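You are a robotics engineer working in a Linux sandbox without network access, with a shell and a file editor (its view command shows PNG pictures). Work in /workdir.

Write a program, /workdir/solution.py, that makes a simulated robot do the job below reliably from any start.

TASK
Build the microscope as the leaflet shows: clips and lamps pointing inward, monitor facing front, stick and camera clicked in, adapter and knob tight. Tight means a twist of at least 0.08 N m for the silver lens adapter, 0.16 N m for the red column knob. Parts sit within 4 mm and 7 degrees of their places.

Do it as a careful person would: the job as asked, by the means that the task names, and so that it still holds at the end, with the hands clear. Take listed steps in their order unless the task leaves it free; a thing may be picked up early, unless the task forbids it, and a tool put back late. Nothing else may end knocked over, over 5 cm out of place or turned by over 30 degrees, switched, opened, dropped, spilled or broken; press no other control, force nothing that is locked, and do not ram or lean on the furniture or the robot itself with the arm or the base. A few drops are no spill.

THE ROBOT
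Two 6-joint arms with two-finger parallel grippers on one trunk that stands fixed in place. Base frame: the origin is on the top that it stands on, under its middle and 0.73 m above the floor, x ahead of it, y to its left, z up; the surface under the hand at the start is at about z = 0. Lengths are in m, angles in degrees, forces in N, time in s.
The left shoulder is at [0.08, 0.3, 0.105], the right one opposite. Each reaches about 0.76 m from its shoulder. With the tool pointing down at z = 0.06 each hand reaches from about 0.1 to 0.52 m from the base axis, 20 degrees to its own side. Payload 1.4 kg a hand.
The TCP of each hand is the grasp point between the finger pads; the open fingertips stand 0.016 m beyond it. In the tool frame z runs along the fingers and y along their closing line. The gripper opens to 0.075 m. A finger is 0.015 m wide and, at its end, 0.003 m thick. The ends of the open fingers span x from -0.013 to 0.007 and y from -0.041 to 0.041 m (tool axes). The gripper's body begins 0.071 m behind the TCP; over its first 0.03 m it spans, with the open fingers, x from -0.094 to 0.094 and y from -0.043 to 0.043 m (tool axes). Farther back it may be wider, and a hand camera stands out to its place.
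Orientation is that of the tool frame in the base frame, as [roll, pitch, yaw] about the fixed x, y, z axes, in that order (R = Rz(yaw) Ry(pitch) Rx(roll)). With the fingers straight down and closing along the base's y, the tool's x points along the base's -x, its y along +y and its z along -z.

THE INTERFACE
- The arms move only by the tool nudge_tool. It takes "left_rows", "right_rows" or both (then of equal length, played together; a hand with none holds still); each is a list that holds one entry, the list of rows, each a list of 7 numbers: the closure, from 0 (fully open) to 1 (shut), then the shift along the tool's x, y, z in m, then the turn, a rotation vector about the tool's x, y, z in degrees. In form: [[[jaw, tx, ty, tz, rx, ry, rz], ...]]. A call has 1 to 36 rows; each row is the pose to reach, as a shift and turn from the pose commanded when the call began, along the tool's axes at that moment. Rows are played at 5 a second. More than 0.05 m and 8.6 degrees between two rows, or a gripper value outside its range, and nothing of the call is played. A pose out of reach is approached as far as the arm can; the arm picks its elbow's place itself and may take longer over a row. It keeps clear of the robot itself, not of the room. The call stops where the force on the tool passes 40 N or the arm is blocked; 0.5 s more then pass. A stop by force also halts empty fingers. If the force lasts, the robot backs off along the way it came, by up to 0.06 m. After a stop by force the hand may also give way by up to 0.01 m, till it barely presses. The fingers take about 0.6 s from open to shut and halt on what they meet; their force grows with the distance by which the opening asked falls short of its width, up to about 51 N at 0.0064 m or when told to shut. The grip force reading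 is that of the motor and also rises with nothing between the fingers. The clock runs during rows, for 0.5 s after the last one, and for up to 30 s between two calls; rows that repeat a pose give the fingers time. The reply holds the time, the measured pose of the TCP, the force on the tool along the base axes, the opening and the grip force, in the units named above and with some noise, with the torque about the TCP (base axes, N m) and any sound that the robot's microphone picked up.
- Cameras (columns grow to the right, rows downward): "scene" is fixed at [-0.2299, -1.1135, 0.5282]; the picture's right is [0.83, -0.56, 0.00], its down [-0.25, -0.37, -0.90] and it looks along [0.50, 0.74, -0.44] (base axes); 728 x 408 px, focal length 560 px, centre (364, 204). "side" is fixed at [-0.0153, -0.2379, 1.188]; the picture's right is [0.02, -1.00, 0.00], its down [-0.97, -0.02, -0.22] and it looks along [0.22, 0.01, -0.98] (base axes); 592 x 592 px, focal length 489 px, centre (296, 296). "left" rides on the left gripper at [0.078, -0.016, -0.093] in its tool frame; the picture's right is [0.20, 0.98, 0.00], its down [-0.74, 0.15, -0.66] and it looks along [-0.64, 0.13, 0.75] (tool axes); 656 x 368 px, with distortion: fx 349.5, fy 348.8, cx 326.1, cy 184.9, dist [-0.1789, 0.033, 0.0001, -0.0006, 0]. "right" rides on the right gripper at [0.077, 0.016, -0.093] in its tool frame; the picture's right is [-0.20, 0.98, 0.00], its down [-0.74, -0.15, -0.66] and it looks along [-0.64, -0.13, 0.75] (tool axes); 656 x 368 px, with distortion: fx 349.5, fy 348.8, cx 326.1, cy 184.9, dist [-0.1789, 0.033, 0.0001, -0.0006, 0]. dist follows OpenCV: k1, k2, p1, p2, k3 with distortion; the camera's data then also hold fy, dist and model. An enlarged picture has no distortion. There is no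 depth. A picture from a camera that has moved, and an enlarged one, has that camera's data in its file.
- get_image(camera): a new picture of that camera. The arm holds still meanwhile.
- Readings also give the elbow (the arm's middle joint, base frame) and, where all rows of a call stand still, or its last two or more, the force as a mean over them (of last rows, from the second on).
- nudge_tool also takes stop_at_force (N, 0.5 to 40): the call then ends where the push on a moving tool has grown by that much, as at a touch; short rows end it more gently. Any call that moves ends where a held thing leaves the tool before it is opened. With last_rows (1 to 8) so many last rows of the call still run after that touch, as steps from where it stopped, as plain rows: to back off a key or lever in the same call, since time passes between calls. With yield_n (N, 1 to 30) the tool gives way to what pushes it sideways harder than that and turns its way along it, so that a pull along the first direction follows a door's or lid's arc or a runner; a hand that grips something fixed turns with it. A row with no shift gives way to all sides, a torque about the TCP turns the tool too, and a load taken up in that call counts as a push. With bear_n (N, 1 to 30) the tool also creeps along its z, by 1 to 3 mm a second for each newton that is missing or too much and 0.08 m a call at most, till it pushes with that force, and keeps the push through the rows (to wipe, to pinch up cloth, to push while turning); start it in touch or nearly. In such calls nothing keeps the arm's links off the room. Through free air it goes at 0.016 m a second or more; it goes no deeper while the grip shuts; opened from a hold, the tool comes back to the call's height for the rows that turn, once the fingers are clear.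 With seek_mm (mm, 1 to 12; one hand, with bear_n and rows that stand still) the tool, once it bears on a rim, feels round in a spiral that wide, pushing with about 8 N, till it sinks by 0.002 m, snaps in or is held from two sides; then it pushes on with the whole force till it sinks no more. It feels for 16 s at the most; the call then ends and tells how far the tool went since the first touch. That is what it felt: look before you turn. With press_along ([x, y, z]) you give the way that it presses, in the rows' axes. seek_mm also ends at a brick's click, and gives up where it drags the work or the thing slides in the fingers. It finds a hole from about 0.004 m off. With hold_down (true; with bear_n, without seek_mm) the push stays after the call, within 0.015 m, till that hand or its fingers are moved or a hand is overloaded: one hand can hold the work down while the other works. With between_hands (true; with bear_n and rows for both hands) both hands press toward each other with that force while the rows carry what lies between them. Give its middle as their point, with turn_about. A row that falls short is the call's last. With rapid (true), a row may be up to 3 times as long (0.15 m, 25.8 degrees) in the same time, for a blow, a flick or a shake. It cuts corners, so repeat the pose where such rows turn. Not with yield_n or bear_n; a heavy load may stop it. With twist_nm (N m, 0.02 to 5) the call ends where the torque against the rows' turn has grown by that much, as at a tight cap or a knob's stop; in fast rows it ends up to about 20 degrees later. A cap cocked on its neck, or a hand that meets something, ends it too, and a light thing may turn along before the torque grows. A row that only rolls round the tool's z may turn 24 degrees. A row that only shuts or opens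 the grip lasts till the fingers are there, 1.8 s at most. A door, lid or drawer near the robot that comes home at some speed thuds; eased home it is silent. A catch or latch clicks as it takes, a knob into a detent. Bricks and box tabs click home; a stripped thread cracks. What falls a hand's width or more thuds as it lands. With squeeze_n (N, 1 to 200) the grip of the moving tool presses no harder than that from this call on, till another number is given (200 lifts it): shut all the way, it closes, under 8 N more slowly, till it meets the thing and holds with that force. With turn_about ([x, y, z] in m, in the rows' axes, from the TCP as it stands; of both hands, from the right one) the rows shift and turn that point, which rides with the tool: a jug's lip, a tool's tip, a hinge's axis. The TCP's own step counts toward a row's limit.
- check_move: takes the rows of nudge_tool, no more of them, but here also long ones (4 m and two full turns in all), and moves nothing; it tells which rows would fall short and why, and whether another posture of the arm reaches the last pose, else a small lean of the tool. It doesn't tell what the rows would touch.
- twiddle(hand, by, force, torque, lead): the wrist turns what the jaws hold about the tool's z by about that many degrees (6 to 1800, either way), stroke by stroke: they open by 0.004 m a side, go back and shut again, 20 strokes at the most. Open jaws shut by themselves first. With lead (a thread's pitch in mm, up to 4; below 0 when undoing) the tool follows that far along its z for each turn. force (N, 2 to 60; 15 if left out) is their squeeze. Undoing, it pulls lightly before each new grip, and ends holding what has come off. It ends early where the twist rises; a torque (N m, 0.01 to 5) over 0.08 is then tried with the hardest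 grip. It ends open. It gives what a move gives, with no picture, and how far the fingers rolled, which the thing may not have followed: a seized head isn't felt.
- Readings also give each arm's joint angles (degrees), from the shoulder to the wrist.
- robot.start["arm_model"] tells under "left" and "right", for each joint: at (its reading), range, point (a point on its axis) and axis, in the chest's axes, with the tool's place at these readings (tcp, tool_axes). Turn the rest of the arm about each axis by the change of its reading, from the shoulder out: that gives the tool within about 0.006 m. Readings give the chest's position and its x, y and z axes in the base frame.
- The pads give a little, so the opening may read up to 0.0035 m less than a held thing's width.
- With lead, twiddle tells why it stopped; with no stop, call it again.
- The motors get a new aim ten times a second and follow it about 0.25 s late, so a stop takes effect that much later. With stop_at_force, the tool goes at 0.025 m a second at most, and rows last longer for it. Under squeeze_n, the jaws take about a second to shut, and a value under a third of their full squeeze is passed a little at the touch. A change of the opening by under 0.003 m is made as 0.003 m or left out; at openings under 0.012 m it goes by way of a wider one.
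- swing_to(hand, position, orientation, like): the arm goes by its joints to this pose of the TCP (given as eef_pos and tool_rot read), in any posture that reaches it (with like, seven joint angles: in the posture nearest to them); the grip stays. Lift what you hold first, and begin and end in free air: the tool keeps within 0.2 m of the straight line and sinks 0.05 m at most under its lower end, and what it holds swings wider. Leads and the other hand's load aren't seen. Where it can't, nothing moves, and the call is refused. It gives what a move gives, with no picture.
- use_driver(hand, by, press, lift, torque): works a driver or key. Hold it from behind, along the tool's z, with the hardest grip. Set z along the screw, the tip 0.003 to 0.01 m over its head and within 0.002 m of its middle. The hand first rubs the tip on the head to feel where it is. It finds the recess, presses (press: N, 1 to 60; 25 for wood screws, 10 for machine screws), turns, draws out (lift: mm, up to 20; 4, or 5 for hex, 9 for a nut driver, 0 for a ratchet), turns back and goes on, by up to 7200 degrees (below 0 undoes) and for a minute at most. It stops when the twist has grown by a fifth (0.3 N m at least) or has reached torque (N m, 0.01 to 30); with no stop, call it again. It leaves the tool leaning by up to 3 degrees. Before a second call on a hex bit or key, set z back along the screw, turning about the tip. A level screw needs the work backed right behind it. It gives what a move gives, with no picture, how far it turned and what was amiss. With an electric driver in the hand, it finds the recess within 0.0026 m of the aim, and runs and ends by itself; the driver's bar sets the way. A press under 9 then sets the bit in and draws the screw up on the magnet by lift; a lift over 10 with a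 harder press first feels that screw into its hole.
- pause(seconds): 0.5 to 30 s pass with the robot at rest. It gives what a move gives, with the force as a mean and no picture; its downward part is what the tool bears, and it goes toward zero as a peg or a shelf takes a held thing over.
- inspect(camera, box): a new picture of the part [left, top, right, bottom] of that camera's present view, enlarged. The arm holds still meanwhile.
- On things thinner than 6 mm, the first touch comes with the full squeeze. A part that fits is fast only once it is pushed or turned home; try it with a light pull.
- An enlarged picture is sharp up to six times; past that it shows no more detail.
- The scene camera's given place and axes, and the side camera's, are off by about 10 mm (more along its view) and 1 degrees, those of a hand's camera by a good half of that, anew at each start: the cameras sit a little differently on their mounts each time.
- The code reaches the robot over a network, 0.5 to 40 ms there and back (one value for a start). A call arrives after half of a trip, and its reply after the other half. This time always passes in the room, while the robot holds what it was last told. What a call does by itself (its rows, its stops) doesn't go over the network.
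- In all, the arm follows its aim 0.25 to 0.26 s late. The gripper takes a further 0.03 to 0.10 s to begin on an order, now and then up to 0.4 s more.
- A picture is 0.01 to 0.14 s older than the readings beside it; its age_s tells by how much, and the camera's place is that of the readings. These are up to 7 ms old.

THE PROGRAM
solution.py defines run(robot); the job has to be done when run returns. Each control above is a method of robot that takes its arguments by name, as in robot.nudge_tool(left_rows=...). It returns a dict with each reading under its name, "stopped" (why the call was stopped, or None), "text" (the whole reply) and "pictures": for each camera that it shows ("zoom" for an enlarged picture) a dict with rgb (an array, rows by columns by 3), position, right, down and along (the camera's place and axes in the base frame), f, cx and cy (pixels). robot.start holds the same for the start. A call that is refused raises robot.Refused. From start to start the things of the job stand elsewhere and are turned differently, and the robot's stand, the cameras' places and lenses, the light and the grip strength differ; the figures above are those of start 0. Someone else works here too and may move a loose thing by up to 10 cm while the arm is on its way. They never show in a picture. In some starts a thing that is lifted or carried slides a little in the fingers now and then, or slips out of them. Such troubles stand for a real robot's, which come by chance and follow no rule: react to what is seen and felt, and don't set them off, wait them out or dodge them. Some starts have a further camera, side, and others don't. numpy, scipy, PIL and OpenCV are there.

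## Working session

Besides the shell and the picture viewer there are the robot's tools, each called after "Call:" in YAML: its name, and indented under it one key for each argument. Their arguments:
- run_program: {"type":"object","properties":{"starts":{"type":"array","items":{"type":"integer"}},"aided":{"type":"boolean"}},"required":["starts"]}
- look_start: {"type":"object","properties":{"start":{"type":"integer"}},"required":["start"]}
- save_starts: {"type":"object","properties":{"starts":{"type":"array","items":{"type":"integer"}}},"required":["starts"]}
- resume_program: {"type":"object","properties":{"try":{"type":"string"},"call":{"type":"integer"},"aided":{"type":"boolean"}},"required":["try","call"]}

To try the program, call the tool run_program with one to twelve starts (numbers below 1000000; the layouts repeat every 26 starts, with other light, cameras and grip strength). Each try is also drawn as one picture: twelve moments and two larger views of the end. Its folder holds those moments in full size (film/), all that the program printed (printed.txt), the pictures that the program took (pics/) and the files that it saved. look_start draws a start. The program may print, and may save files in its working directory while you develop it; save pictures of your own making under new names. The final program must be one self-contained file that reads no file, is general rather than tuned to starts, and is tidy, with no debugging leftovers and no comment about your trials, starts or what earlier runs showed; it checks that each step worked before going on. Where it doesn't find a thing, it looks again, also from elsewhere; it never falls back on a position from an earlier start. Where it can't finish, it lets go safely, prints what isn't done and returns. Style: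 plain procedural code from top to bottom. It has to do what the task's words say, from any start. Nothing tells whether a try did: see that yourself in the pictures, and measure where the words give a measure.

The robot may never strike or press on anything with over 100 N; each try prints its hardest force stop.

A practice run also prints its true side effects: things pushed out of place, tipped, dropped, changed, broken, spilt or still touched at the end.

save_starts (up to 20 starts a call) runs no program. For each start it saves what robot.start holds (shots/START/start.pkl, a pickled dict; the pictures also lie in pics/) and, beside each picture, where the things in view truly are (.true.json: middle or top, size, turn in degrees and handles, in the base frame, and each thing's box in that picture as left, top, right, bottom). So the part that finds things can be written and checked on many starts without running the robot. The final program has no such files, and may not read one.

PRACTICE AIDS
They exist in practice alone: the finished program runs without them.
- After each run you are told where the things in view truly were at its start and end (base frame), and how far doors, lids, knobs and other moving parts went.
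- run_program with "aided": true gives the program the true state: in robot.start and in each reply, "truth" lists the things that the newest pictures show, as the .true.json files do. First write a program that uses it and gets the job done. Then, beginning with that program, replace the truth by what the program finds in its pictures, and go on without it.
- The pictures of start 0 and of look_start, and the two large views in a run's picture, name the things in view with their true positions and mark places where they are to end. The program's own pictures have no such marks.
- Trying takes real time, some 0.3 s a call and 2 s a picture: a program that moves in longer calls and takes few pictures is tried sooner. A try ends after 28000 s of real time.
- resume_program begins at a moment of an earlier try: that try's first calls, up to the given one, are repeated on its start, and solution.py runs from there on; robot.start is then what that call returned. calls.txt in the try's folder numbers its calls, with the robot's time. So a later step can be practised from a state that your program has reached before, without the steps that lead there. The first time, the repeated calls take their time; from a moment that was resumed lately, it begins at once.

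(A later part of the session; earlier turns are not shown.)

```bash
cd /workdir; cat src/10_head.py src/20_shapes.py src/30_kit.py
```

```text
"""Builds the microscope kit as its leaflet shows.

Edge models of the parts are fitted to the hand cameras' pictures. Views of the base calibrate both
arms. Each part then gets a grasp that suits both its place on the table and its seat, is lined up
over the seat by sight, and is put home by feel.

Poses are 4 x 4 matrices in the robot's base frame (metres); the kit's own measures are in mm.
"""
from functools import lru_cache
from itertools import permutations, product
from types import SimpleNamespace

import cv2
import numpy as np
from scipy.optimize import least_squares
from scipy.spatial import ConvexHull
from scipy.spatial.distance import cdist
from scipy.spatial.transform import Rotation

MM = 0.001
DEG = np.pi / 180
UP = np.array([0.0, 0.0, 1.0])


class Trouble(Exception):
    """A step did not work."""


# ---------------------------------------------------------------------------------------------------
# Poses
# ---------------------------------------------------------------------------------------------------

def pose(shift=(0, 0, 0), turn=(0, 0, 0)):
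    """Pose(s) from a shift and a rotation vector."""
    shift, turn = np.broadcast_arrays(np.asarray(shift, float), np.asarray(turn, float))
    T = np.zeros(shift.shape[:-1] + (4, 4))
    T[..., :3, :3] = Rotation.from_rotvec(turn.reshape(-1, 3).copy()).as_matrix().reshape(T[..., :3, :3].shape)
    T[..., :3, 3] = shift
    T[..., 3, 3] = 1
    return T


def at(x=0, y=0, z=0, yaw=0):
    """Upright pose from mm and degrees."""
    return pose(MM * np.array([x, y, z]), yaw * DEG * UP)


def from_vector(x):
    return pose(x[..., :3], x[..., 3:])


def to_vector(T):
    turn = Rotation.from_matrix(T[..., :3, :3].reshape(-1, 3, 3)).as_rotvec()
    return np.concatenate([T[..., :3, 3], turn.reshape(T[..., :3, 3].shape)], -1)


def inv(T):
    return np.linalg.inv(T)


def apply(T, points):
    return np.asarray(points) @ np.swapaxes(T[..., :3, :3], -1, -2) + T[..., None, :3, 3]


def raised(T, height):
    return pose(np.multiply.outer(height, UP)) @ T


def spread(shift, turn, frame=np.eye(4)):
    """Covariance of a pose from deviations (mm, degrees) along and about the axes of a frame given in it."""
    R, p = frame[:3, :3], frame[:3, 3]
    A = np.block([[R, np.cross(p, R.T).T], [np.zeros((3, 3)), R]])
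    return A @ np.diag(np.r_[np.ones(3) * shift * MM, np.ones(3) * turn * DEG] ** 2) @ A.T


# ---------------------------------------------------------------------------------------------------
# Shapes: convex solids with the edges that show in a picture (t: top, b: bottom, s: sides)
# ---------------------------------------------------------------------------------------------------

def solid(corners, lines=(), rings=(), flanks=(), colour=None, bounds=None):
    return SimpleNamespace(corners=corners, lines=list(lines), rings=list(rings), flanks=list(flanks),
                           colour=colour, bounds=bounds, holes=[])


def block(x0, x1, y0, y1, z0, z1, colour=None, edges="tbs", frame=np.eye(4)):
    outline = ((x0, y0), (x1, y0), (x1, y1), (x0, y1))
    c = apply(frame, MM * np.array([(x, y, z) for z in (z0, z1) for x, y in outline]))
    pairs = {"b": [(i, (i + 1) % 4) for i in range(4)], "t": [(4 + i, 4 + (i + 1) % 4) for i in range(4)],
             "s": [(i, i + 4) for i in range(4)]}
    middle = frame @ at((x0 + x1) / 2, (y0 + y1) / 2, (z0 + z1) / 2)
    half = MM * np.abs([x1 - x0, y1 - y0, z1 - z0]) / 2
    return solid(c, [(c[i], c[j]) for e in edges for i, j in pairs[e]], colour=colour, bounds=(inv(middle), half))


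def drum(radius, z0, z1, colour=None, edges="tbs", frame=np.eye(4), top=None):
    ends = MM * np.array([(radius, z0), (top or radius, z1)])
    angles = np.arange(16) * np.pi / 8
    c = apply(frame, [(r * np.cos(a), r * np.sin(a), z) for r, z in ends for a in angles])
    rings = [(frame @ pose(z * UP), r) for e, (r, z) in zip("bt", ends) if e in edges]
    half = np.array([ends[:, 0].max(), MM * abs(z1 - z0) / 2])
    return solid(c, (), rings, [(frame, ends)] if "s" in edges else [], colour, (inv(frame @ at(z=(z0 + z1) / 2)), half))


def rounded(x, y, height, radius, colour):
    """A block with rounded edges, which show only in its outline."""
    body = block(-x, x, -y, y, 0, height, colour)
    core = block(radius - x, x - radius, radius - y, y - radius, radius, height - radius)
    ways = np.array([way for way in product((0, 1), repeat=3) if any(way)])
    ways = MM * radius * ways / np.linalg.norm(ways, axis=1, keepdims=True)
    body.corners = np.vstack([c + ways * np.sign(c - core.corners.mean(0)) for c in core.corners])
    body.lines = []
    for a, b in core.lines:
        frame = pose(a, Rotation.align_vectors([b - a], [UP])[0].as_rotvec())
        body.flanks += drum(radius, 0, np.linalg.norm(b - a) / MM, edges="s", frame=frame).flanks
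    return body


def cut(body, *holes):
    body.holes = list(holes)
    return body


def faces(corners):
    planes = ConvexHull(corners).equations
    return planes[np.unique(planes.round(5), axis=0, return_index=True)[1]]


def shape(*solids, lines=(), step=1.5 * MM):
    """Joins solids, and samples their edges and their coloured insides."""
    every = [b for s in solids for b in [s] + s.holes]
    points, ways = [np.zeros((0, 3))], [np.zeros((0, 3))]
    for a, b in [line for s in every for line in s.lines] + [MM * np.array(line) for line in lines]:
        n = int(np.clip(np.linalg.norm(b - a) / step, 3, 50))
        points.append(np.linspace(a, b, n + 2)[1:-1])
        ways.append(np.tile((b - a) / np.linalg.norm(b - a), (n, 1)))
    for frame, radius in [ring for s in every for ring in s.rings]:
        a = np.linspace(0, 2 * np.pi, max(20, int(2 * np.pi * radius / step)), endpoint=False)
        points.append(apply(frame, radius * np.c_[np.cos(a), np.sin(a), 0 * a]))
        ways.append(np.c_[-np.sin(a), np.cos(a), 0 * a] @ frame[:3, :3].T)
    for s in every:
        s.planes = faces(s.corners)
    corners = np.vstack([s.corners for s in solids])
    coloured, inside, colours = [s for s in solids if s.colour], [np.zeros((0, 3))], []
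    areas = np.array([ConvexHull(s.corners).area for s in coloured])
    for s, area in zip(coloured, areas):
        cloud = np.random.default_rng(0).uniform(s.corners.min(0), s.corners.max(0), (600, 3))
        within = [(cloud @ b.planes[:, :3].T + b.planes[:, 3]).max(1) < 0 for b in [s] + s.holes]
        inside.append(cloud[within[0] & ~np.any(within[1:], 0)][:int(60 * area / areas.sum())])
        colours += [s.colour] * len(inside[-1])
    return SimpleNamespace(solids=solids, points=np.vstack(points), ways=np.vstack(ways), corners=corners, step=step,
                           flanks=[f for s in solids for f in s.flanks], inside=np.vstack(inside), colours=np.array(colours),
                           visible=bool(colours))


def distances(points, solids):
    """Signed distance of points from solids whose holes count as filled."""
    nearest = np.full(len(points), np.inf)
    for s in solids:
        frame, half = s.bounds
        p = np.abs(apply(frame, points))
        q = (p if len(half) == 3 else np.c_[np.hypot(p[:, 0], p[:, 1]), p[:, 2]]) - half
        nearest = np.minimum(nearest, np.linalg.norm(np.maximum(q, 0), axis=1) + np.minimum(q.max(1), 0))
    return nearest


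# ---------------------------------------------------------------------------------------------------
# The kit. The base's frame lies under its middle, with x toward the column and y to the left.
# ---------------------------------------------------------------------------------------------------

DECK = 20.0                                                       # top of the base
COLUMN_X, COLUMN_TOP, STUD_TOP = 68.6, 188.0, 201.0
STAGE_X, PIN_Y, PIN_TOP, SOCKET_Y = -25.0, 45.0, 40.0, 80.0
SLOT_X, SLOT_Y = 52.0, 62.0
ACROSS = pose(turn=(-90 * DEG, 0, 0))                             # lays a drum along y
LAMP_HEAD = pose((22 * MM, 0, 68 * MM), (0, 2.24, 0))


def collar(half, height, colour):
    return cut(block(-half, half, -half, half, 0, height, colour), block(-11.4, 11.4, -11.4, 11.4, 0, height, edges="t"))


SHAPES = {
    "base": shape(
        cut(block(-94.8, 94.8, -100, 100, 4, DECK, "pale"),
            *[block(-6.2, 6.2, -6.2, 6.2, 8, DECK, edges="t", frame=at(STAGE_X, y)) for y in (SOCKET_Y, -SOCKET_Y)],
            block(-6.4, 6.4, -2.5, 2.5, 10, DECK, edges="t", frame=at(SLOT_X, SLOT_Y))),
        block(-10.9, 10.9, -10.9, 10.9, DECK, COLUMN_TOP, edges="ts", frame=at(COLUMN_X)),
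        drum(3.8, COLUMN_TOP, STUD_TOP, edges="ts", frame=at(COLUMN_X)),
        *[drum(2.4, DECK, PIN_TOP, edges="ts", frame=at(STAGE_X, y)) for y in (PIN_Y, -PIN_Y)]),
    "plate": shape(cut(block(-55, 55, -27.9, 27.9, 0, 10, "blue"),
                       *[drum(2.9, 0, 10, edges="t", frame=at(x)) for x in (PIN_Y, -PIN_Y)])),
    "clip": shape(cut(drum(7.5, 0, 14, "dark"), drum(2.85, 0, 14, edges="t")), block(6, 30, -4, 4, 0, 1.2, "any", "t"),
                  step=1 * MM),
    "holder": shape(block(-21, 21, -85.4, 85.4, 0, 18, "wood")),
    "stick": shape(rounded(9, 4.5, 36, 2, "red"), block(-5.7, 5.7, -2.2, 2.2, -10, 0, edges="bs"), step=1 * MM),
    "lamp": shape(rounded(11, 11, 24, 1.9, "dark"), block(-5.8, 5.8, -5.8, 5.8, -12, 0, edges="bs"),
                  drum(3.1, 24, 64, edges="s"), block(-3, 18, -3, 3, 66, 78, edges=""),
                  drum(8.5, -1.5, 7, "dark", "ts", LAMP_HEAD), drum(4, -7, -1.5, edges="", frame=LAMP_HEAD, top=8.5)),
    "long sleeve": shape(collar(15, 78, "dark")),
    "short sleeve": shape(collar(15, 46, "dark")),
    "focus arm": shape(
        collar(18.8, 28, "pale"), block(-73, -18.8, -12.9, 12.9, 0.5, 27.5, "pale", ""),
        cut(drum(25, 0, 28, "pale", frame=at(-93)), drum(18.3, 0, 28, edges="t", frame=at(-93))),
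        *[drum(11.8, 12.9 * side, 24 * side, "dark", "ts", at(-42.7, 0, 14) @ ACROSS) for side in (1, -1)],
        lines=[[(-71, y, z), (-18.8, y, z)] for y in (12.9, -12.9) for z in (0.5, 27.5)]),
    "lens": shape(drum(18, 0, 56.5, "dark", "bs"), drum(18, 9.5, 12.5, edges="tb"), drum(23, 56.5, 62.5),
                  drum(20, 62.5, 84, "dark", "bs"), drum(20, 84, 85.6, edges="t", top=19),
                  drum(12.1, 86, 91.7, "grey", top=12)),
    "adapter": shape(drum(17.8, 0, 15.25, "grey"), drum(11.5, 15.25, 22.5, "pale", "s"),
                     drum(11.5, 22.5, 24, edges="t", top=10)),
    "camera": shape(drum(21, 0, 36, "dark"), drum(21, 36, 39, edges="s"), drum(21, 39, 41, edges="t", top=19)),
    "bracket": shape(
        collar(18, 16, "grey"), block(18, 39.3, -10.4, 10.4, 0, 12.25, "grey", ""),
        cut(block(39.3, 147, -11.9, 11.9, 0, 21.7, "grey"), block(42.4, 144, -7.45, 7.45, 5, 21.7, edges="t")),
        lines=[[(18, y, z), (39.3, y, z)] for y in (10.4, -10.4) for z in (0, 12.25)]),
    "knob": shape(drum(13, 0, 4.4, edges="b"), drum(15.7, 4.4, 14.3, "red"), drum(15.7, 14.3, 18, "red", "t", top=13.9),
                  step=1 * MM),
    "stand": shape(block(-21.8, 21.8, -56, 56, 0, 18, "wood")),
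    "monitor": shape(rounded(7, 50, 80, 2, "any"), lines=[[(-7.2, -46, z), (-7.2, 46, z)] for z in (21.2, 77.2)]
                     + [[(-7.2, y, 21.2), (-7.2, y, 77.2)] for y in (46, -46)]),
    # The leaflet, the wall and the neighbouring kits, in the base's frame.
    "surroundings": shape(block(0, 150, -60, 420, 0, 310, edges="", frame=pose((0.175, 0, 0), (0, 33 * DEG, 0))),
                          block(400, 600, -900, 900, 0, 900, edges=""), block(-120, 400, 420, 1100, 0, 110, edges=""),
                          block(175, 400, 420, 1100, 0, 260, edges=""), block(-250, 400, -1100, -600, 0, 100, edges=""),
                          block(175, 400, -1100, -600, 0, 260, edges="")),
    # Room to keep out of while the loose parts, or even the base, have not been found.
    "loose parts": shape(block(-250, 400, -650, 550, 0, 100, edges="")),
    "anything": shape(block(120, 900, -900, 900, 0, 220, edges=""), block(540, 900, -900, 900, 0, 300, edges=""),
                      block(640, 900, -900, 900, 0, 900, edges="")),
    # The table, the robot's mast and the feet of its arms.
    "fixtures": shape(block(-900, 900, -1200, 1200, -100, 0, edges=""), drum(55, 0, 70, edges=""),
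                      block(-200, 30, -35, 35, 0, 900, edges=""),
                      *[b for y in (300, -300) for b in (drum(74, 0, 145, edges="", frame=at(60, y)),
                                                         block(22, 98, y - 102, y + 102, 0, 8, edges=""))]),
}


# What stands in the wooden holders, and where.
CONTENTS = {"holder": {"stick": at(0, -60, 18), "first lamp": at(0, 0, 18), "second lamp": at(0, 60, 18)},
            "stand": {"monitor": at(z=5)}}
# The things that lie loose on the table, the plainest first.
LOOSE = ["holder", "stand", "plate", "knob", "focus arm", "bracket", "camera", "lens", "long sleeve", "short sleeve",
         "adapter", "first clip", "second clip"]


def part(turn, *pinches):
    """The turn after which a part looks the same (0 if round), and its pinches: cost, width, points, closing directions."""
    return SimpleNamespace(turn=turn, pinches=pinches)


PARTS = {
    "holder": part(180),
    "stand": part(180),
    "plate": part(180, (0, 55.8, [(0, 0, 5)], [90])),
    "clip": part(360, (0, 15, [(0, 0, 8)], [90, 270]), (0.05, 15, [(0, 0, 8)], [30, 60, 120, 150, 210, 240, 300, 330])),
    "stick": part(180, (0, 8.8, [(0, 0, 20)], [90]), (0.1, 17.8, [(0, 0, 20)], [0])),
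    "lamp": part(360, (0, 21.6, [(0, 0, 14)], [90, 270]), (0.05, 21.6, [(0, 0, 14)], [0, 180]),
                 (1.5, 17, [(22, 0, 68)], [90, 270])),
    "long sleeve": part(90, (0, 30, [(0, 0, 56)], [90]), (0.05, 30, [(0, 0, 68), (7, 0, 68)], [90])),
    "short sleeve": part(90, (0, 30, [(0, 0, 24)], [90]), (0.05, 30, [(0, 0, 37), (7, 0, 37), (-7, 0, 37)], [90])),
    "focus arm": part(360, (0, 37.6, [(-4, 0, 15)], [90, 270]), (0.1, 37.6, [(-10, 0, 19)], [90, 270]),
                      (0.3, 48, [(-42.7, 0, 14)], [90, 270])),
    "lens": part(0, (0, 40, [(0, 0, 78)], [0])),
    "adapter": part(0, (0, 35.6, [(0, 0, 8)], [0])),
    "camera": part(0, (0, 42, [(0, 0, 18), (0, 0, 30)], [0])),
    "bracket": part(360, (0, 36, [(4, 0, 8)], [90, 270]), (0.05, 36, [(-8, 0, 8)], [90, 270]),
                    (0.25, 23.8, [(50, 0, 12)], [90, 270]), (0.4, 23.8, [(75, 0, 12), (100, 0, 12)], [90, 270])),
    "knob": part(0, (0, 31.4, [(0, 0, 10)], [0])),
    "monitor": part(360, (0, 14, [(0, 0, 66)], [0, 180]),
                    (0.1, 14, [(0, y, z) for y in (42, -42) for z in (30, 50, 72)], [0, 180]),
                    (0.3, 14, [(0, 47, 55), (0, 47, 70)], [0])),
}

# The leaflet: each part's kind, the thing that takes it, its seat on that thing, how far it comes down into the seat
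# in mm, and the turn after which it fits again.
LEAFLET = [
    ("plate", "base", at(STAGE_X, 0, DECK, 90), 20, 180),
    ("clip", "base", at(STAGE_X, PIN_Y, 30, -90), 10, 360),
    ("clip", "base", at(STAGE_X, -PIN_Y, 30, 90), 10, 360),
    ("stick", "base", at(SLOT_X, SLOT_Y, DECK), 10, 180),
    ("lamp", "base", at(STAGE_X, SOCKET_Y, DECK, -90), 12, 360),
    ("lamp", "base", at(STAGE_X, -SOCKET_Y, DECK, 90), 12, 360),
    ("long sleeve", "base", at(COLUMN_X, 0, DECK), 168, 90),
    ("focus arm", "base", at(COLUMN_X, 0, 98), 90, 360),
    ("lens", "focus arm", at(-93, 0, -28.5), 56.5, 15),
    ("adapter", "lens", at(0, 0, 86), 6, 15),
    ("camera", "adapter", at(0, 0, 15.25), 9, 15),
    ("short sleeve", "base", at(COLUMN_X, 0, 126), 62, 90),
    ("bracket", "base", at(COLUMN_X, 0, 172, -90), 16, 360),
    ("knob", "base", at(COLUMN_X, 0, COLUMN_TOP), 13, 15),
    ("monitor", "bracket", at(93.2, 0, 5, 90), 17, 360),
]


def kind_of(name):
    return name.removeprefix("first ").removeprefix("second ")


def shape_of(name):
    return SHAPES[kind_of(name)]
```

```bash
cd /workdir; cat src/40_arm.py src/50_move.py
```

```text
# ---------------------------------------------------------------------------------------------------
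# The arms: kinematics, the gap between read and true joints, and the room that they take up
# ---------------------------------------------------------------------------------------------------

SHOULDERS = {"left": np.array([0.06, 0.3, 0.105]), "right": np.array([0.06, -0.3, 0.105])}
AXES = np.array([(0, 0, 1), (0, 1, 0), (0, 1, 0), (0, 1, 0), (-1, 0, 0), (0, 0, -1)], float)
LINKS = np.array([(0, 0, 0), (0.02, 0, 0), (0, 0, 0.264), (0.245, 0, 0.06), (0, 0, -0.074), (0, 0, 0)])
FINGERS_DOWN = pose(turn=(0, np.pi, 0))
FLANGE = pose((-0.044, 0, -0.1662)) @ FINGERS_DOWN
LOWEST = DEG * np.array([-146, -86, -63, -176, -87, -117])
HIGHEST = DEG * np.array([146, 116, 83, -3, 87, 117])
MASSES = np.array([0, 1.4, 1.0, 0.45, 0.4, 0.75])
MASS_CENTRES = np.array([(0, 0, 0), (0, 0, 0.13), (0.12, 0, 0.05), (0, 0, -0.05), (0, 0, -0.01), (0, 0, -0.08)])
GIVE = DEG * np.array([0, 0.12, 0.05, 0.4, 0.5, 0.3])             # usual bend of each joint per N m
DEAD_BAND = DEG * np.array([0.17, 0.4, 0.38, 0.4, 0.3, 0.35])     # how far a joint trails its aim
STIFFNESS = np.array([80, 80, 80, 10, 10, 10.0])                   # N m per radian
HOME = DEG * np.array([0, 25, -15, -10, 0, 0])                    # where the readings of the TCP are best
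PARKED = {"left": DEG * np.array([70, -22, 8, -48, 0, 0]), "right": DEG * np.array([-70, -22, 8, -48, 0, 0])}
FULL_OPENING = 75.0


def frames(arm, joints):
    """The frames of the six links and of the tool."""
    T, out = arm.foot, []
    for i in range(6):
        T = T @ pose(LINKS[i], np.multiply.outer(joints[..., i], AXES[i]))
        out.append(T)
    return np.stack(out + [T @ FLANGE], -3)


def tool_pose(arm, joints):
    return frames(arm, joints)[..., 6, :, :]


def joints_for(arm, T):
    """The joints that give tool pose(s) T; NaN where they are out of reach."""
    x, y, z, tcp = np.moveaxis((inv(arm.foot) @ T)[..., :3, :], -1, 0)
    wrist = tcp - 0.1662 * z - 0.044 * x
    waist = np.arctan2(wrist[..., 1], wrist[..., 0])
    c, s = np.cos(waist), np.sin(waist)
    swing = -np.arcsin(np.clip(z[..., 1] * c - z[..., 0] * s, -1, 1))
    pitch = np.arctan2(-z[..., 0] * c - z[..., 1] * s, -z[..., 2])
    ahead = np.stack([np.cos(pitch) * c, np.cos(pitch) * s, -np.sin(pitch)], -1)
    roll = np.arctan2((y * ahead).sum(-1), -(x * ahead).sum(-1))
    out = np.hypot(wrist[..., 0], wrist[..., 1]) - 0.02 + 0.074 * np.sin(pitch)
    up = wrist[..., 2] + 0.074 * np.cos(pitch)
    upper, fore, span = 0.264, np.hypot(0.245, 0.06), np.hypot(out, up)
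    with np.errstate(invalid="ignore"):
        shoulder = np.arctan2(out, up) - np.arccos((upper ** 2 + span ** 2 - fore ** 2) / (2 * upper * span))
        elbow = np.arccos((span ** 2 - upper ** 2 - fore ** 2) / (2 * upper * fore)) - np.arctan2(0.245, 0.06)
    return np.stack([waist, shoulder, elbow, pitch - shoulder - elbow, swing, roll], -1)


def gravity_torques(arm, joints):
    F = frames(arm, joints)[..., :6, :, :]
    centres = (F[..., :3, :3] @ MASS_CENTRES[..., None])[..., 0] + F[..., :3, 3]
    moments = np.flip(np.cumsum(np.flip(centres * MASSES[:, None], -2), -2), -2)
    levers = moments - np.cumsum(MASSES[::-1])[::-1, None] * F[..., :3, 3]
    return (np.cross(levers, -9.81 * UP) * (F[..., :3, :3] @ AXES[..., None])[..., 0]).sum(-1)


def compliance(arm, point):
    """How far a point on the tool gives way to a force on it."""
    F = frames(arm, arm.joints)[:6]
    J = np.cross(np.einsum("ijk,ik->ij", F[:, :3, :3], AXES), point - F[:, :3, 3])
    return J.T @ (J / STIFFNESS[:, None])


def true_joints(arm, read):
    return read + arm.offsets + arm.give * gravity_torques(arm, read)


def read_joints(arm, true):
    return true - arm.offsets - arm.give * gravity_torques(arm, true - arm.offsets)


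def joint_room(arm, joints):
    """Angle left to the nearest joint limit; negative out of reach."""
    read = joints - arm.offsets
    return np.nan_to_num(np.minimum(read - LOWEST, HIGHEST - read), nan=-1).min(-1)


def finger_shape(opening):
    """Both fingers and the rail as the hand's camera sees them, in the tool frame."""
    sections = [(15.6, 5.65, -7.3, 0, 2.87), (-11.5, 5.9, -29.6, 0.77, 7.55), (-47.5, 6, -62.2, 3.05, 22.4),
                (-70, 6, -96, 3.05, 24)]
    solids = [block(-94, 7, -43, 43, -90, -68, edges="")]
    for side in (1, -1):
        rims = [MM * np.array([(x, side * (opening / 2 + y), z) for x, y in
                               ((front, inner), (front, outer), (back, outer), (back, inner))])
                for z, front, back, inner, outer in sections]
        for a, b, edges in zip(rims, rims[1:], ([(1, 5), (3, 7), (0, 1), (0, 3)], [(1, 5), (3, 7)], [])):
            c = np.vstack([a, b])
            solids.append(solid(c, [(c[i], c[j]) for i, j in edges]))
    return shape(*solids, step=1 * MM)


@lru_cache(64)
def arm_balls(hand, opening):
    """Balls (link, x, y, z, radius) that wrap an arm, all but the last 5 mm of its fingers."""
    balls = [(1, 0, 0, z, 44) for z in (130, 175, 220, 264)] + [(2, x, 0, 60, 40) for x in range(35, 246, 35)]
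    balls += [(3, 0, 0, 0, 46), (3, 62, 0, -20, 38), (3, 66, 0, -74, 50), (4, 0, 0, 8, 40)]
    balls += [(6, -44, 0, z, 36) for z in (-100, -120, -140, -160)] + [(6, -82, 0, -100, 24)]
    balls += [(6, x, y, -80, 16) for x in (-86, -65, -44, -23, -3) for y in (-32, -11, 11, 32)]
    side = 1 if hand == "right" else -1
    balls += [(6, -15 + 96 * t, side * 17 * t, -120 + 20 * t, 12) for t in np.linspace(0.15, 0.85, 6)]
    balls += [(6, 81, side * 17, -101, 20)]
    for z, back, inner, outer in ((9.5, -12, 0, 4), (2, -19, 0.3, 5.2), (-6, -25, 0.6, 6.6), (-15, -33, 1, 9),
                                  (-25, -42, 1.6, 13), (-36, -53, 2.3, 18), (-48, -72, 3, 22.5), (-61, -96, 3, 24)):
        r = (outer - inner) / 2
        for x in np.linspace(6 - r, back + r, 2 + int((6 - back) / (8 + r))):
            balls += [(6, x, way * (opening / 2 + inner + r), z, r) for way in (1, -1)]
    return np.array(balls) * [1, MM, MM, MM, MM]


def placed_balls(arm, joints, opening, load=None):
    """Centres and radii of the balls round an arm, and round its load, at each row of joints."""
    balls = arm_balls(arm.hand, opening)
    if load:
        S = shape_of(load.name)
        skin = apply(load.pose, np.vstack([S.corners[::2], S.points[::8], S.inside[::3]]))
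        balls = np.vstack([balls, np.c_[np.full(len(skin), 6), skin, np.zeros(len(skin))]])
    F = frames(arm, joints)
    centres = [apply(F[..., link, :, :], balls[balls[:, 0] == link, 1:4]) for link in range(7)]
    return np.concatenate(centres, -2), balls[:, 4]


def other_arm(arm):
    return arm.job.arms["left" if arm.hand == "right" else "right"]


def clearance(arm, joints, opening, places, load=None, enough=0.02, beside=None):
    """Free distance round the arm at each row of joints, up to enough. The other arm is at beside, or else parked."""
    centres, radii = placed_balls(arm, joints.reshape(-1, 6), opening, load)
    free = np.full(len(centres), enough)
    low, high = (centres - radii[:, None]).min(1) - enough, (centres + radii[:, None]).max(1) + enough

    def keep_off(box, distance):
        rows = np.flatnonzero(((high > box[0]) & (low < box[1])).all(1))
        inside = (np.abs(centres[rows] - box.mean(0)) < np.ptp(box, axis=0) / 2 + radii[:, None] + enough).all(2)
        row, ball = np.nonzero(inside)
        if len(row):
            np.minimum.at(free, rows[row], distance(centres[rows[row], ball]) - radii[ball])

    for name, T in places.items():
        S = shape_of(name)
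        for solids in [S.solids] if S.visible else [[s] for s in S.solids]:
            corners = apply(T, np.vstack([s.corners for s in solids]))
            keep_off(np.array([corners.min(0), corners.max(0)]), lambda p: distances(apply(inv(T), p), solids))
    other = other_arm(arm)
    theirs, sizes = placed_balls(other, PARKED[other.hand] if beside is None else beside, other.opening)
    keep_off(np.array([theirs.min(0) - 0.05, theirs.max(0) + 0.05]), lambda p: (cdist(p, theirs) - sizes).min(1))
    hand = np.flatnonzero((np.arange(len(radii)) >= 15) & ((radii > 0.017) | (np.arange(len(radii)) % 4 == 0)))
    gaps = np.linalg.norm(centres[:, hand, None] - centres[:, None, :3], axis=-1) - radii[hand, None] - radii[:3]
    return np.minimum(free, gaps.min((1, 2))).reshape(joints.shape[:-1])


# ---------------------------------------------------------------------------------------------------
# Moving
# ---------------------------------------------------------------------------------------------------

def read_pose(reply, hand):
    turn = Rotation.from_euler("xyz", reply[hand + "_tool_rot"], degrees=True)
    return pose(reply[hand + "_eef_pos"], turn.as_rotvec())


def take_readings(job, reply):
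    for arm in job.arms.values():
        arm.read = joints_for(arm.stated, read_pose(reply, arm.hand))
        arm.joints = true_joints(arm, arm.read)
        arm.opening = reply[arm.hand + "_opening"] / MM


def tool(arm):
    return tool_pose(arm, arm.joints)


def send(arm, rows, **options):
    reply = arm.job.robot.nudge_tool(**{arm.hand + "_rows": [np.array(rows).tolist()]}, **options)
    take_readings(arm.job, reply)
    return reply


def play(arm, path, **options):
    """Plays rows of true joints. Each joint's aim is led by its dead band in the way that it moves."""
    for first in range(0, len(path), 36):
        lead, last, aims = np.clip(arm.lead, -DEAD_BAND, DEAD_BAND), arm.read, []
        for joints in read_joints(arm, np.array(path[first:first + 36])):
            lead, last = np.clip(lead + 4 * (joints - last), -DEAD_BAND, DEAD_BAND), joints
            aims.append(joints + lead)
        steps = to_vector(inv(tool_pose(arm.stated, arm.read + arm.lead)) @ tool_pose(arm.stated, np.array(aims)))
        rows = [[1 - arm.jaw / FULL_OPENING, *step[:3], *step[3:] / DEG] for step in steps]
        reply = send(arm, rows, **options)
        guided = reply["stopped"] or "bear_n" in options
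        arm.lead = np.zeros(6) if guided else np.clip(aims[-1] - arm.read, -1.5 * DEAD_BAND, 1.5 * DEAD_BAND)
        if reply["stopped"]:
            break
    return reply


def set_jaw(arm, opening, **options):
    """Moves the fingers alone."""
    if opening == arm.jaw and not options:
        return
    arm.jaw = float(np.clip(opening, 0, FULL_OPENING))
    row = [1 - arm.jaw / FULL_OPENING, 0, 0, 0, 0, 0, 0]
    send(arm, [row] * 3, **options)


def joint_line(arm, start, goal, step=0.03):
    """Rows from start to goal, straight in the joints."""
    T = tool_pose(arm, np.linspace(start, goal, 9))
    moves = to_vector(inv(T[:-1]) @ T[1:])
    longest = max(np.linalg.norm(moves[:, :3], axis=1).max() / step, np.linalg.norm(moves[:, 3:], axis=1).max() / (3.5 * step))
    return np.linspace(start, goal, 2 + int(8 * longest))[1:]


def straight_line(arm, goal, step=0.01):
    """Rows that take the tool straight to a pose."""
    start = tool(arm)
    move = to_vector(inv(start) @ goal)
    count = 1 + int(max(np.linalg.norm(move[:3]) / step, np.linalg.norm(move[3:]) / (5 * step)))
    path = joints_for(arm, start @ from_vector(np.linspace(0 * move, move, count + 1)[1:]))
    if joint_room(arm, path).min() < -3 * DEG:
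        raise Trouble("the arm cannot reach that far")
    return path


def glide(arm, goal, step=0.01, within=None):
    """Goes straight to a pose and, given a tolerance in mm, corrects until the tool is that near."""
    for _ in range(7 if within else 1):
        if play(arm, straight_line(arm, goal, step))["stopped"]:
            raise Trouble("the hand met something")
        miss = to_vector(inv(tool(arm)) @ goal)
        if within and np.linalg.norm(miss * [1, 1, 1, 0.06, 0.06, 0.06]) < within * MM:
            break


def obstacles(arm):
    return {name: T for name, T in arm.job.places.items() if not (arm.load and name == arm.load.name)}


def room_at(arm, joints):
    return clearance(arm, joints, arm.opening, obstacles(arm), arm.load, beside=other_arm(arm).joints)


def route(arm, goal):
    """Corners of a free way to the goal's joints, found by growing a tree from either end."""
    rng, ends = arm.job.rng, np.array([arm.joints, goal])
    at_ends = room_at(arm, ends)

    def free(a, b):
        path = joint_line(arm, a, b, 0.012)
        from_ends = np.linalg.norm(path[:, None] - ends, axis=-1)
        wanted = np.minimum(0.015, (at_ends - 1.5 * MM + 0.03 * from_ends).min(1))
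        return (room_at(arm, path) > wanted).all()

    if free(*ends):
        return [goal]
    trees = [[[end]] for end in ends]
    for trial in range(600):
        mine, theirs = trees[trial % 2], trees[1 - trial % 2]
        branch = mine[rng.integers(len(mine))]
        pull = rng.uniform() * (ends[1 - trial % 2] - branch[-1]) * rng.integers(2)
        corner = branch[-1] + pull + rng.uniform(0.1, 0.6) * (rng.normal(size=6) * 0.6 - [0, 0.5, 0.5, 0, 0, 0])
        corner = np.clip(corner, LOWEST + arm.offsets + 3 * DEG, HIGHEST + arm.offsets - 3 * DEG)
        if swing_is_safe(arm, corner) and free(branch[-1], corner):
            mine.append(branch + [corner])
            for other in sorted(theirs, key=lambda b: np.linalg.norm(b[-1] - corner))[:2]:
                if free(corner, other[-1]):
                    way = (mine[-1] + other[::-1])[::1 if trial % 2 == 0 else -1]
                    for i in range(len(way) - 2, 0, -1):
                        if free(way[i - 1], way[i + 1]):
                            del way[i]
                    return way[1:]
    raise Trouble("no free way was found")


def swing_is_safe(arm, joints):
    """Whether the wrist is well ahead of the waist's axis, where a tool pose names one posture only."""
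    wrist = frames(arm, joints)[..., 4, :3, 3] - arm.foot[:3, 3]
    return wrist[..., 0] * np.cos(joints[..., 0]) + wrist[..., 1] * np.sin(joints[..., 0]) > 0.07


def travel(arm, goal):
    corners = [arm.joints] + route(arm, goal)
    path = np.vstack([joint_line(arm, a, b) for a, b in zip(corners, corners[1:])] + [goal])
    if play(arm, path)["stopped"]:
        raise Trouble("the arm met something on its way")


def rise(arm, height=0.3):
    """Straight up, leaning the tool outward no more than the wrist needs."""
    T, path = tool(arm), []
    lean = pose(turn=0.01 * np.array([np.sin(arm.joints[0]), -np.cos(arm.joints[0]), 0]))[:3, :3]
    while T[2, 3] < height:
        T = raised(T, 0.015)
        for _ in range(12):
            if not joints_for(arm, T)[3] < -8 * DEG:
                T[:3, :3] = lean @ T[:3, :3]
        path.append(joints_for(arm, T))
    if path:
        play(arm, path)
```

```bash
cd /workdir; cat src/60_sight.py
```

```text
# ---------------------------------------------------------------------------------------------------
# Fitting shapes to pictures. Here poses and points are in the camera's frame.
# ---------------------------------------------------------------------------------------------------

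def project(pic, points):
    return points[..., :2] / np.maximum(points[..., 2:], 1e-3) * pic.f + pic.centre


def ray_span(planes, eye, rays, grow):
    """Where each ray enters and leaves a convex solid."""
    slope = rays @ planes[:, :3].T
    t = (grow - planes[:, 3] - planes[:, :3] @ eye) / np.where(np.abs(slope) < 1e-12, 1e-12, slope)
    return np.where(slope <= -1e-12, t, 0).max(1), np.where(slope > -1e-12, t, 1).min(1)


def hidden(points, things):
    """Which points lie behind any of the things, each a shape, its pose and a margin."""
    out = np.zeros(len(points), bool)
    for S, T, grow in things:
        eye, rays = inv(T)[:3, 3], points @ T[:3, :3]
        for s in S.solids:
            enter, leave = ray_span(s.planes, eye, rays, grow)
            hit = leave > enter
            for hole in s.holes if hit.any() else ():
                first, last = ray_span(hole.planes, eye, rays, 0.2 * MM)
                hit &= (first > enter) | (last < leave)
            out |= hit
    return out


def outline(S, eye):
    """A shape's edge points and their directions, with the flanks of its drums as seen from the eye."""
    points, ways = [S.points], [S.ways]
    for frame, ((r0, z0), (r1, z1)) in S.flanks:
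        x, y, z = apply(inv(frame), [eye])[0]
        ratio = (r0 + (r1 - r0) * (z - z0) / (z1 - z0)) / np.hypot(x, y)
        for angle in np.arctan2(y, x) + np.arccos(ratio) * np.array([1, -1]) if abs(ratio) < 1 else ():
            a, b = apply(frame, [(r * np.cos(angle), r * np.sin(angle), h) for r, h in ((r0, z0), (r1, z1))])
            n = max(3, int(abs(z1 - z0) / S.step))
            points.append(np.linspace(a, b, n + 2)[1:-1])
            ways.append(np.tile((b - a) / np.linalg.norm(b - a), (n, 1)))
    return np.vstack(points), np.vstack(ways)


def in_frame(pic, points, border=4):
    pixels = project(pic, points)
    return (points[..., 2] > 0.01) & (pixels > border).all(-1) & (pixels < pic.size - 1 - border).all(-1)


def visible_edges(pic, S, T, others):
    """The edge points that should show, in the shape's frame, and their normals in the picture."""
    points, ways = outline(S, inv(T)[:3, 3])
    C, D = apply(T, points), ways @ T[:3, :3].T
    along = D[:, :2] - C[:, :2] * D[:, 2:] / np.maximum(C[:, 2:], 1e-3)
    length = np.linalg.norm(along, axis=1)
    keep = np.flatnonzero(in_frame(pic, C) & (length > 0.15))
    keep = keep[~hidden(C[keep], [(S, T, -0.15 * MM), *others])]
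    return points[keep], np.c_[-along[keep, 1], along[keep, 0]] / length[keep, None]


def nearest_edges(pic, pixels, normals, reach):
    """For each point the distance along its normal to the likeliest edge, and that edge's strength."""
    steps = np.arange(-reach - 2, reach + 3)
    line = pixels[:, None] + steps[:, None] * normals[:, None]
    grids = [(line + k * normals[:, None, ::-1] * [1, -1]).astype(np.float32) for k in range(-2, 3)]
    colour = np.mean([cv2.remap(pic.soft, g, None, cv2.INTER_LINEAR, borderMode=cv2.BORDER_REPLICATE) for g in grids], 0)
    slope = np.sqrt(((colour[:, 2:] - colour[:, :-2]) ** 2).mean(2))
    a, b, c = slope[:, :-2], slope[:, 1:-1], slope[:, 2:]
    offsets = steps[2:-2] + np.clip(0.5 * (a - c) / np.minimum(a - 2 * b + c, -1e-6), -0.5, 0.5)
    contrast = b / (2 + 0.05 * colour[:, 2:-2].mean(2))
    strength = np.where((b >= a) & (b > c) & (contrast > 0.6), contrast ** 2 / (contrast ** 2 + 4), 0)
    best = np.arange(len(pixels)), (strength * np.exp(-2 * (offsets / reach) ** 2)).argmax(1)
    return offsets[best], strength[best]


def edge_slopes(pic, T, points, normals):
    """How far each edge moves in the picture for a small change of the pose."""
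    C = apply(T, points)
    g = np.c_[normals, -(normals * C[:, :2]).sum(1) / C[:, 2]] * pic.f / C[:, 2:] @ T[:3, :3]
    return np.c_[g, np.cross(points, g)]


def refine(pic, S, T, guess, cover, others, reaches=(8, 5, 3, 2)):
    """Pulls a pose onto the nearest edges. Gives the pose, the share of edges met and the information gained."""
    prior = inv(cover)
    for reach in reaches:
        points, normals = visible_edges(pic, S, T, others)
        if len(points) < 12:
            return T, 0.0, np.zeros((6, 6))
        pixels = project(pic, apply(T, points))
        offsets, strength = nearest_edges(pic, pixels, normals, reach)
        for scale in reach * np.array([0.5, 0.25, 0.25]):
            error = offsets + ((pixels - project(pic, apply(T, points))) * normals).sum(1)
            weight = strength / (1 + (error / scale) ** 2) ** 2 / reach ** 2
            J = edge_slopes(pic, T, points, normals)
            info = J.T @ (J * weight[:, None])
            T = T @ from_vector(np.linalg.solve(info + prior, J.T @ (weight * error) - prior @ to_vector(inv(guess) @ T)))
    return T, float(np.mean(strength * np.exp(-0.5 * error ** 2))), info


def edge_maps(pic, width):
    """For each of 12 directions, how strong an edge (0 to 255) lies within that many pixels."""
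    if width not in pic.maps:
        if width == 0:
            gx, gy = (cv2.Sobel(pic.soft, -1, dx, 1 - dx, scale=0.25) for dx in (1, 0))
            xx, xy, yy = (cv2.blur(m.mean(2), (3, 3)) for m in (gx * gx, gx * gy, gy * gy))
            power = (xx + yy) / (2 + 0.05 * pic.soft.mean(2)) ** 2
            ways = [(float(np.cos(a)), float(np.sin(a))) for a in np.arange(12) * np.pi / 12]
            shares = np.array([(xx * c * c + 2 * xy * c * s + yy * s * s) / (xx + yy + 1e-6) for c, s in ways])
            pic.maps[0] = np.clip(255 * shares ** 6 * power / (power + 4), 0, 255).astype(np.uint8)
        else:
            box = np.ones((width + 1, width + 1))
            pic.maps[width] = np.array([cv2.blur(cv2.dilate(m, box), box.shape) for m in edge_maps(pic, 0)])
    return pic.maps[width]


def colour_map(pic, colour):
    """How well each pixel suits a colour, judged against the table's. Anything but table earns half marks."""
    if colour not in pic.maps:
        ratio = np.log((pic.soft + 4) / (pic.table + 4)).astype(np.float32)
        light, red, blue = ratio.mean(2), ratio[..., 0] - ratio[..., 1], ratio[..., 2] - ratio[..., 1]
        table = np.hypot(red, blue) < 0.07
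        light -= np.median(light[table]) if table.mean() > 0.05 else 0
        thing = np.maximum((red + blue - 0.14 + 0.13 * np.maximum(-0.55 - light, 0)) / 0.035, (np.abs(red - blue) - 0.3) / 0.06)
        grey = [thing, (0.5 - red) / 0.1, (0.45 - np.abs(blue - red)) / 0.1]
        tests = {"any": [thing], "grey": grey, "dark": [thing, (-0.3 - light) / 0.15], "pale": grey + [(light + 0.45) / 0.15],
                 "blue": [(blue - red - 0.45) / 0.12], "red": [(red - 0.75) / 0.12, (blue + 0.15) / 0.1],
                 "wood": [(red - 0.35) / 0.07, (-0.1 - blue) / 0.07]}[colour]
        pic.maps[colour] = 0.5 + 0.25 * (np.tanh(thing / 2) + np.tanh(np.min(tests, 0) / 2))
    return pic.maps[colour]


def sample(pic, image, points, *layer):
    x, y = np.moveaxis(np.clip(project(pic, points) + 0.5, 0, pic.size - 1).astype(int), -1, 0)
    return image[(*layer, y, x)]


def colour_match(pic, S, poses):
    """The share of a shape's inside that is seen in its colour, at each pose."""
    total = sum(sample(pic, colour_map(pic, c), apply(poses, S.inside[S.colours == c])).sum(-1) for c in set(S.colours))
    return total / max(1, len(S.inside))


def fit(pic, S, guess, cover, others, rng):
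    """Searches the poses that the covariance allows, narrowing down on the best, and refines those."""
    points, normals = visible_edges(pic, S, guess, others)
    if len(points) < 12:
        return guess, 0.0, np.zeros((6, 6))
    some = rng.permutation(len(points))[:160]
    points, normals = points[some], normals[some]
    ways = np.round(np.arctan2(normals[:, 1], normals[:, 0]) * 12 / np.pi).astype(int) % 12
    root, best = np.linalg.cholesky(cover), np.zeros((1, 6))
    for width, scale, count, keep in ((8, 1.2, 2500, 60), (4, 0.3, 1500, 30), (2, 0.1, 1000, 200)):
        tried = best[rng.integers(len(best), size=count)] + scale * rng.normal(size=(count, 6))
        tried[0] = 0
        poses = guess @ from_vector(tried @ root.T)
        merit = sample(pic, edge_maps(pic, width), apply(poses, points), ways).mean(1) / 255
        merit = merit + 0.25 * colour_match(pic, S, poses) - 0.002 * (tried ** 2).sum(1)
        best = tried[np.argsort(-merit)[:keep]]
    results = []
    while len(best) and len(results) < 3:
        results.append(refine(pic, S, guess @ from_vector(root @ best[0]), guess, cover, others))
        best = best[np.linalg.norm(best - best[0], axis=1) > 1]
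    return max(results, key=lambda r: r[1] + 0.25 * colour_match(pic, S, r[0]))
```

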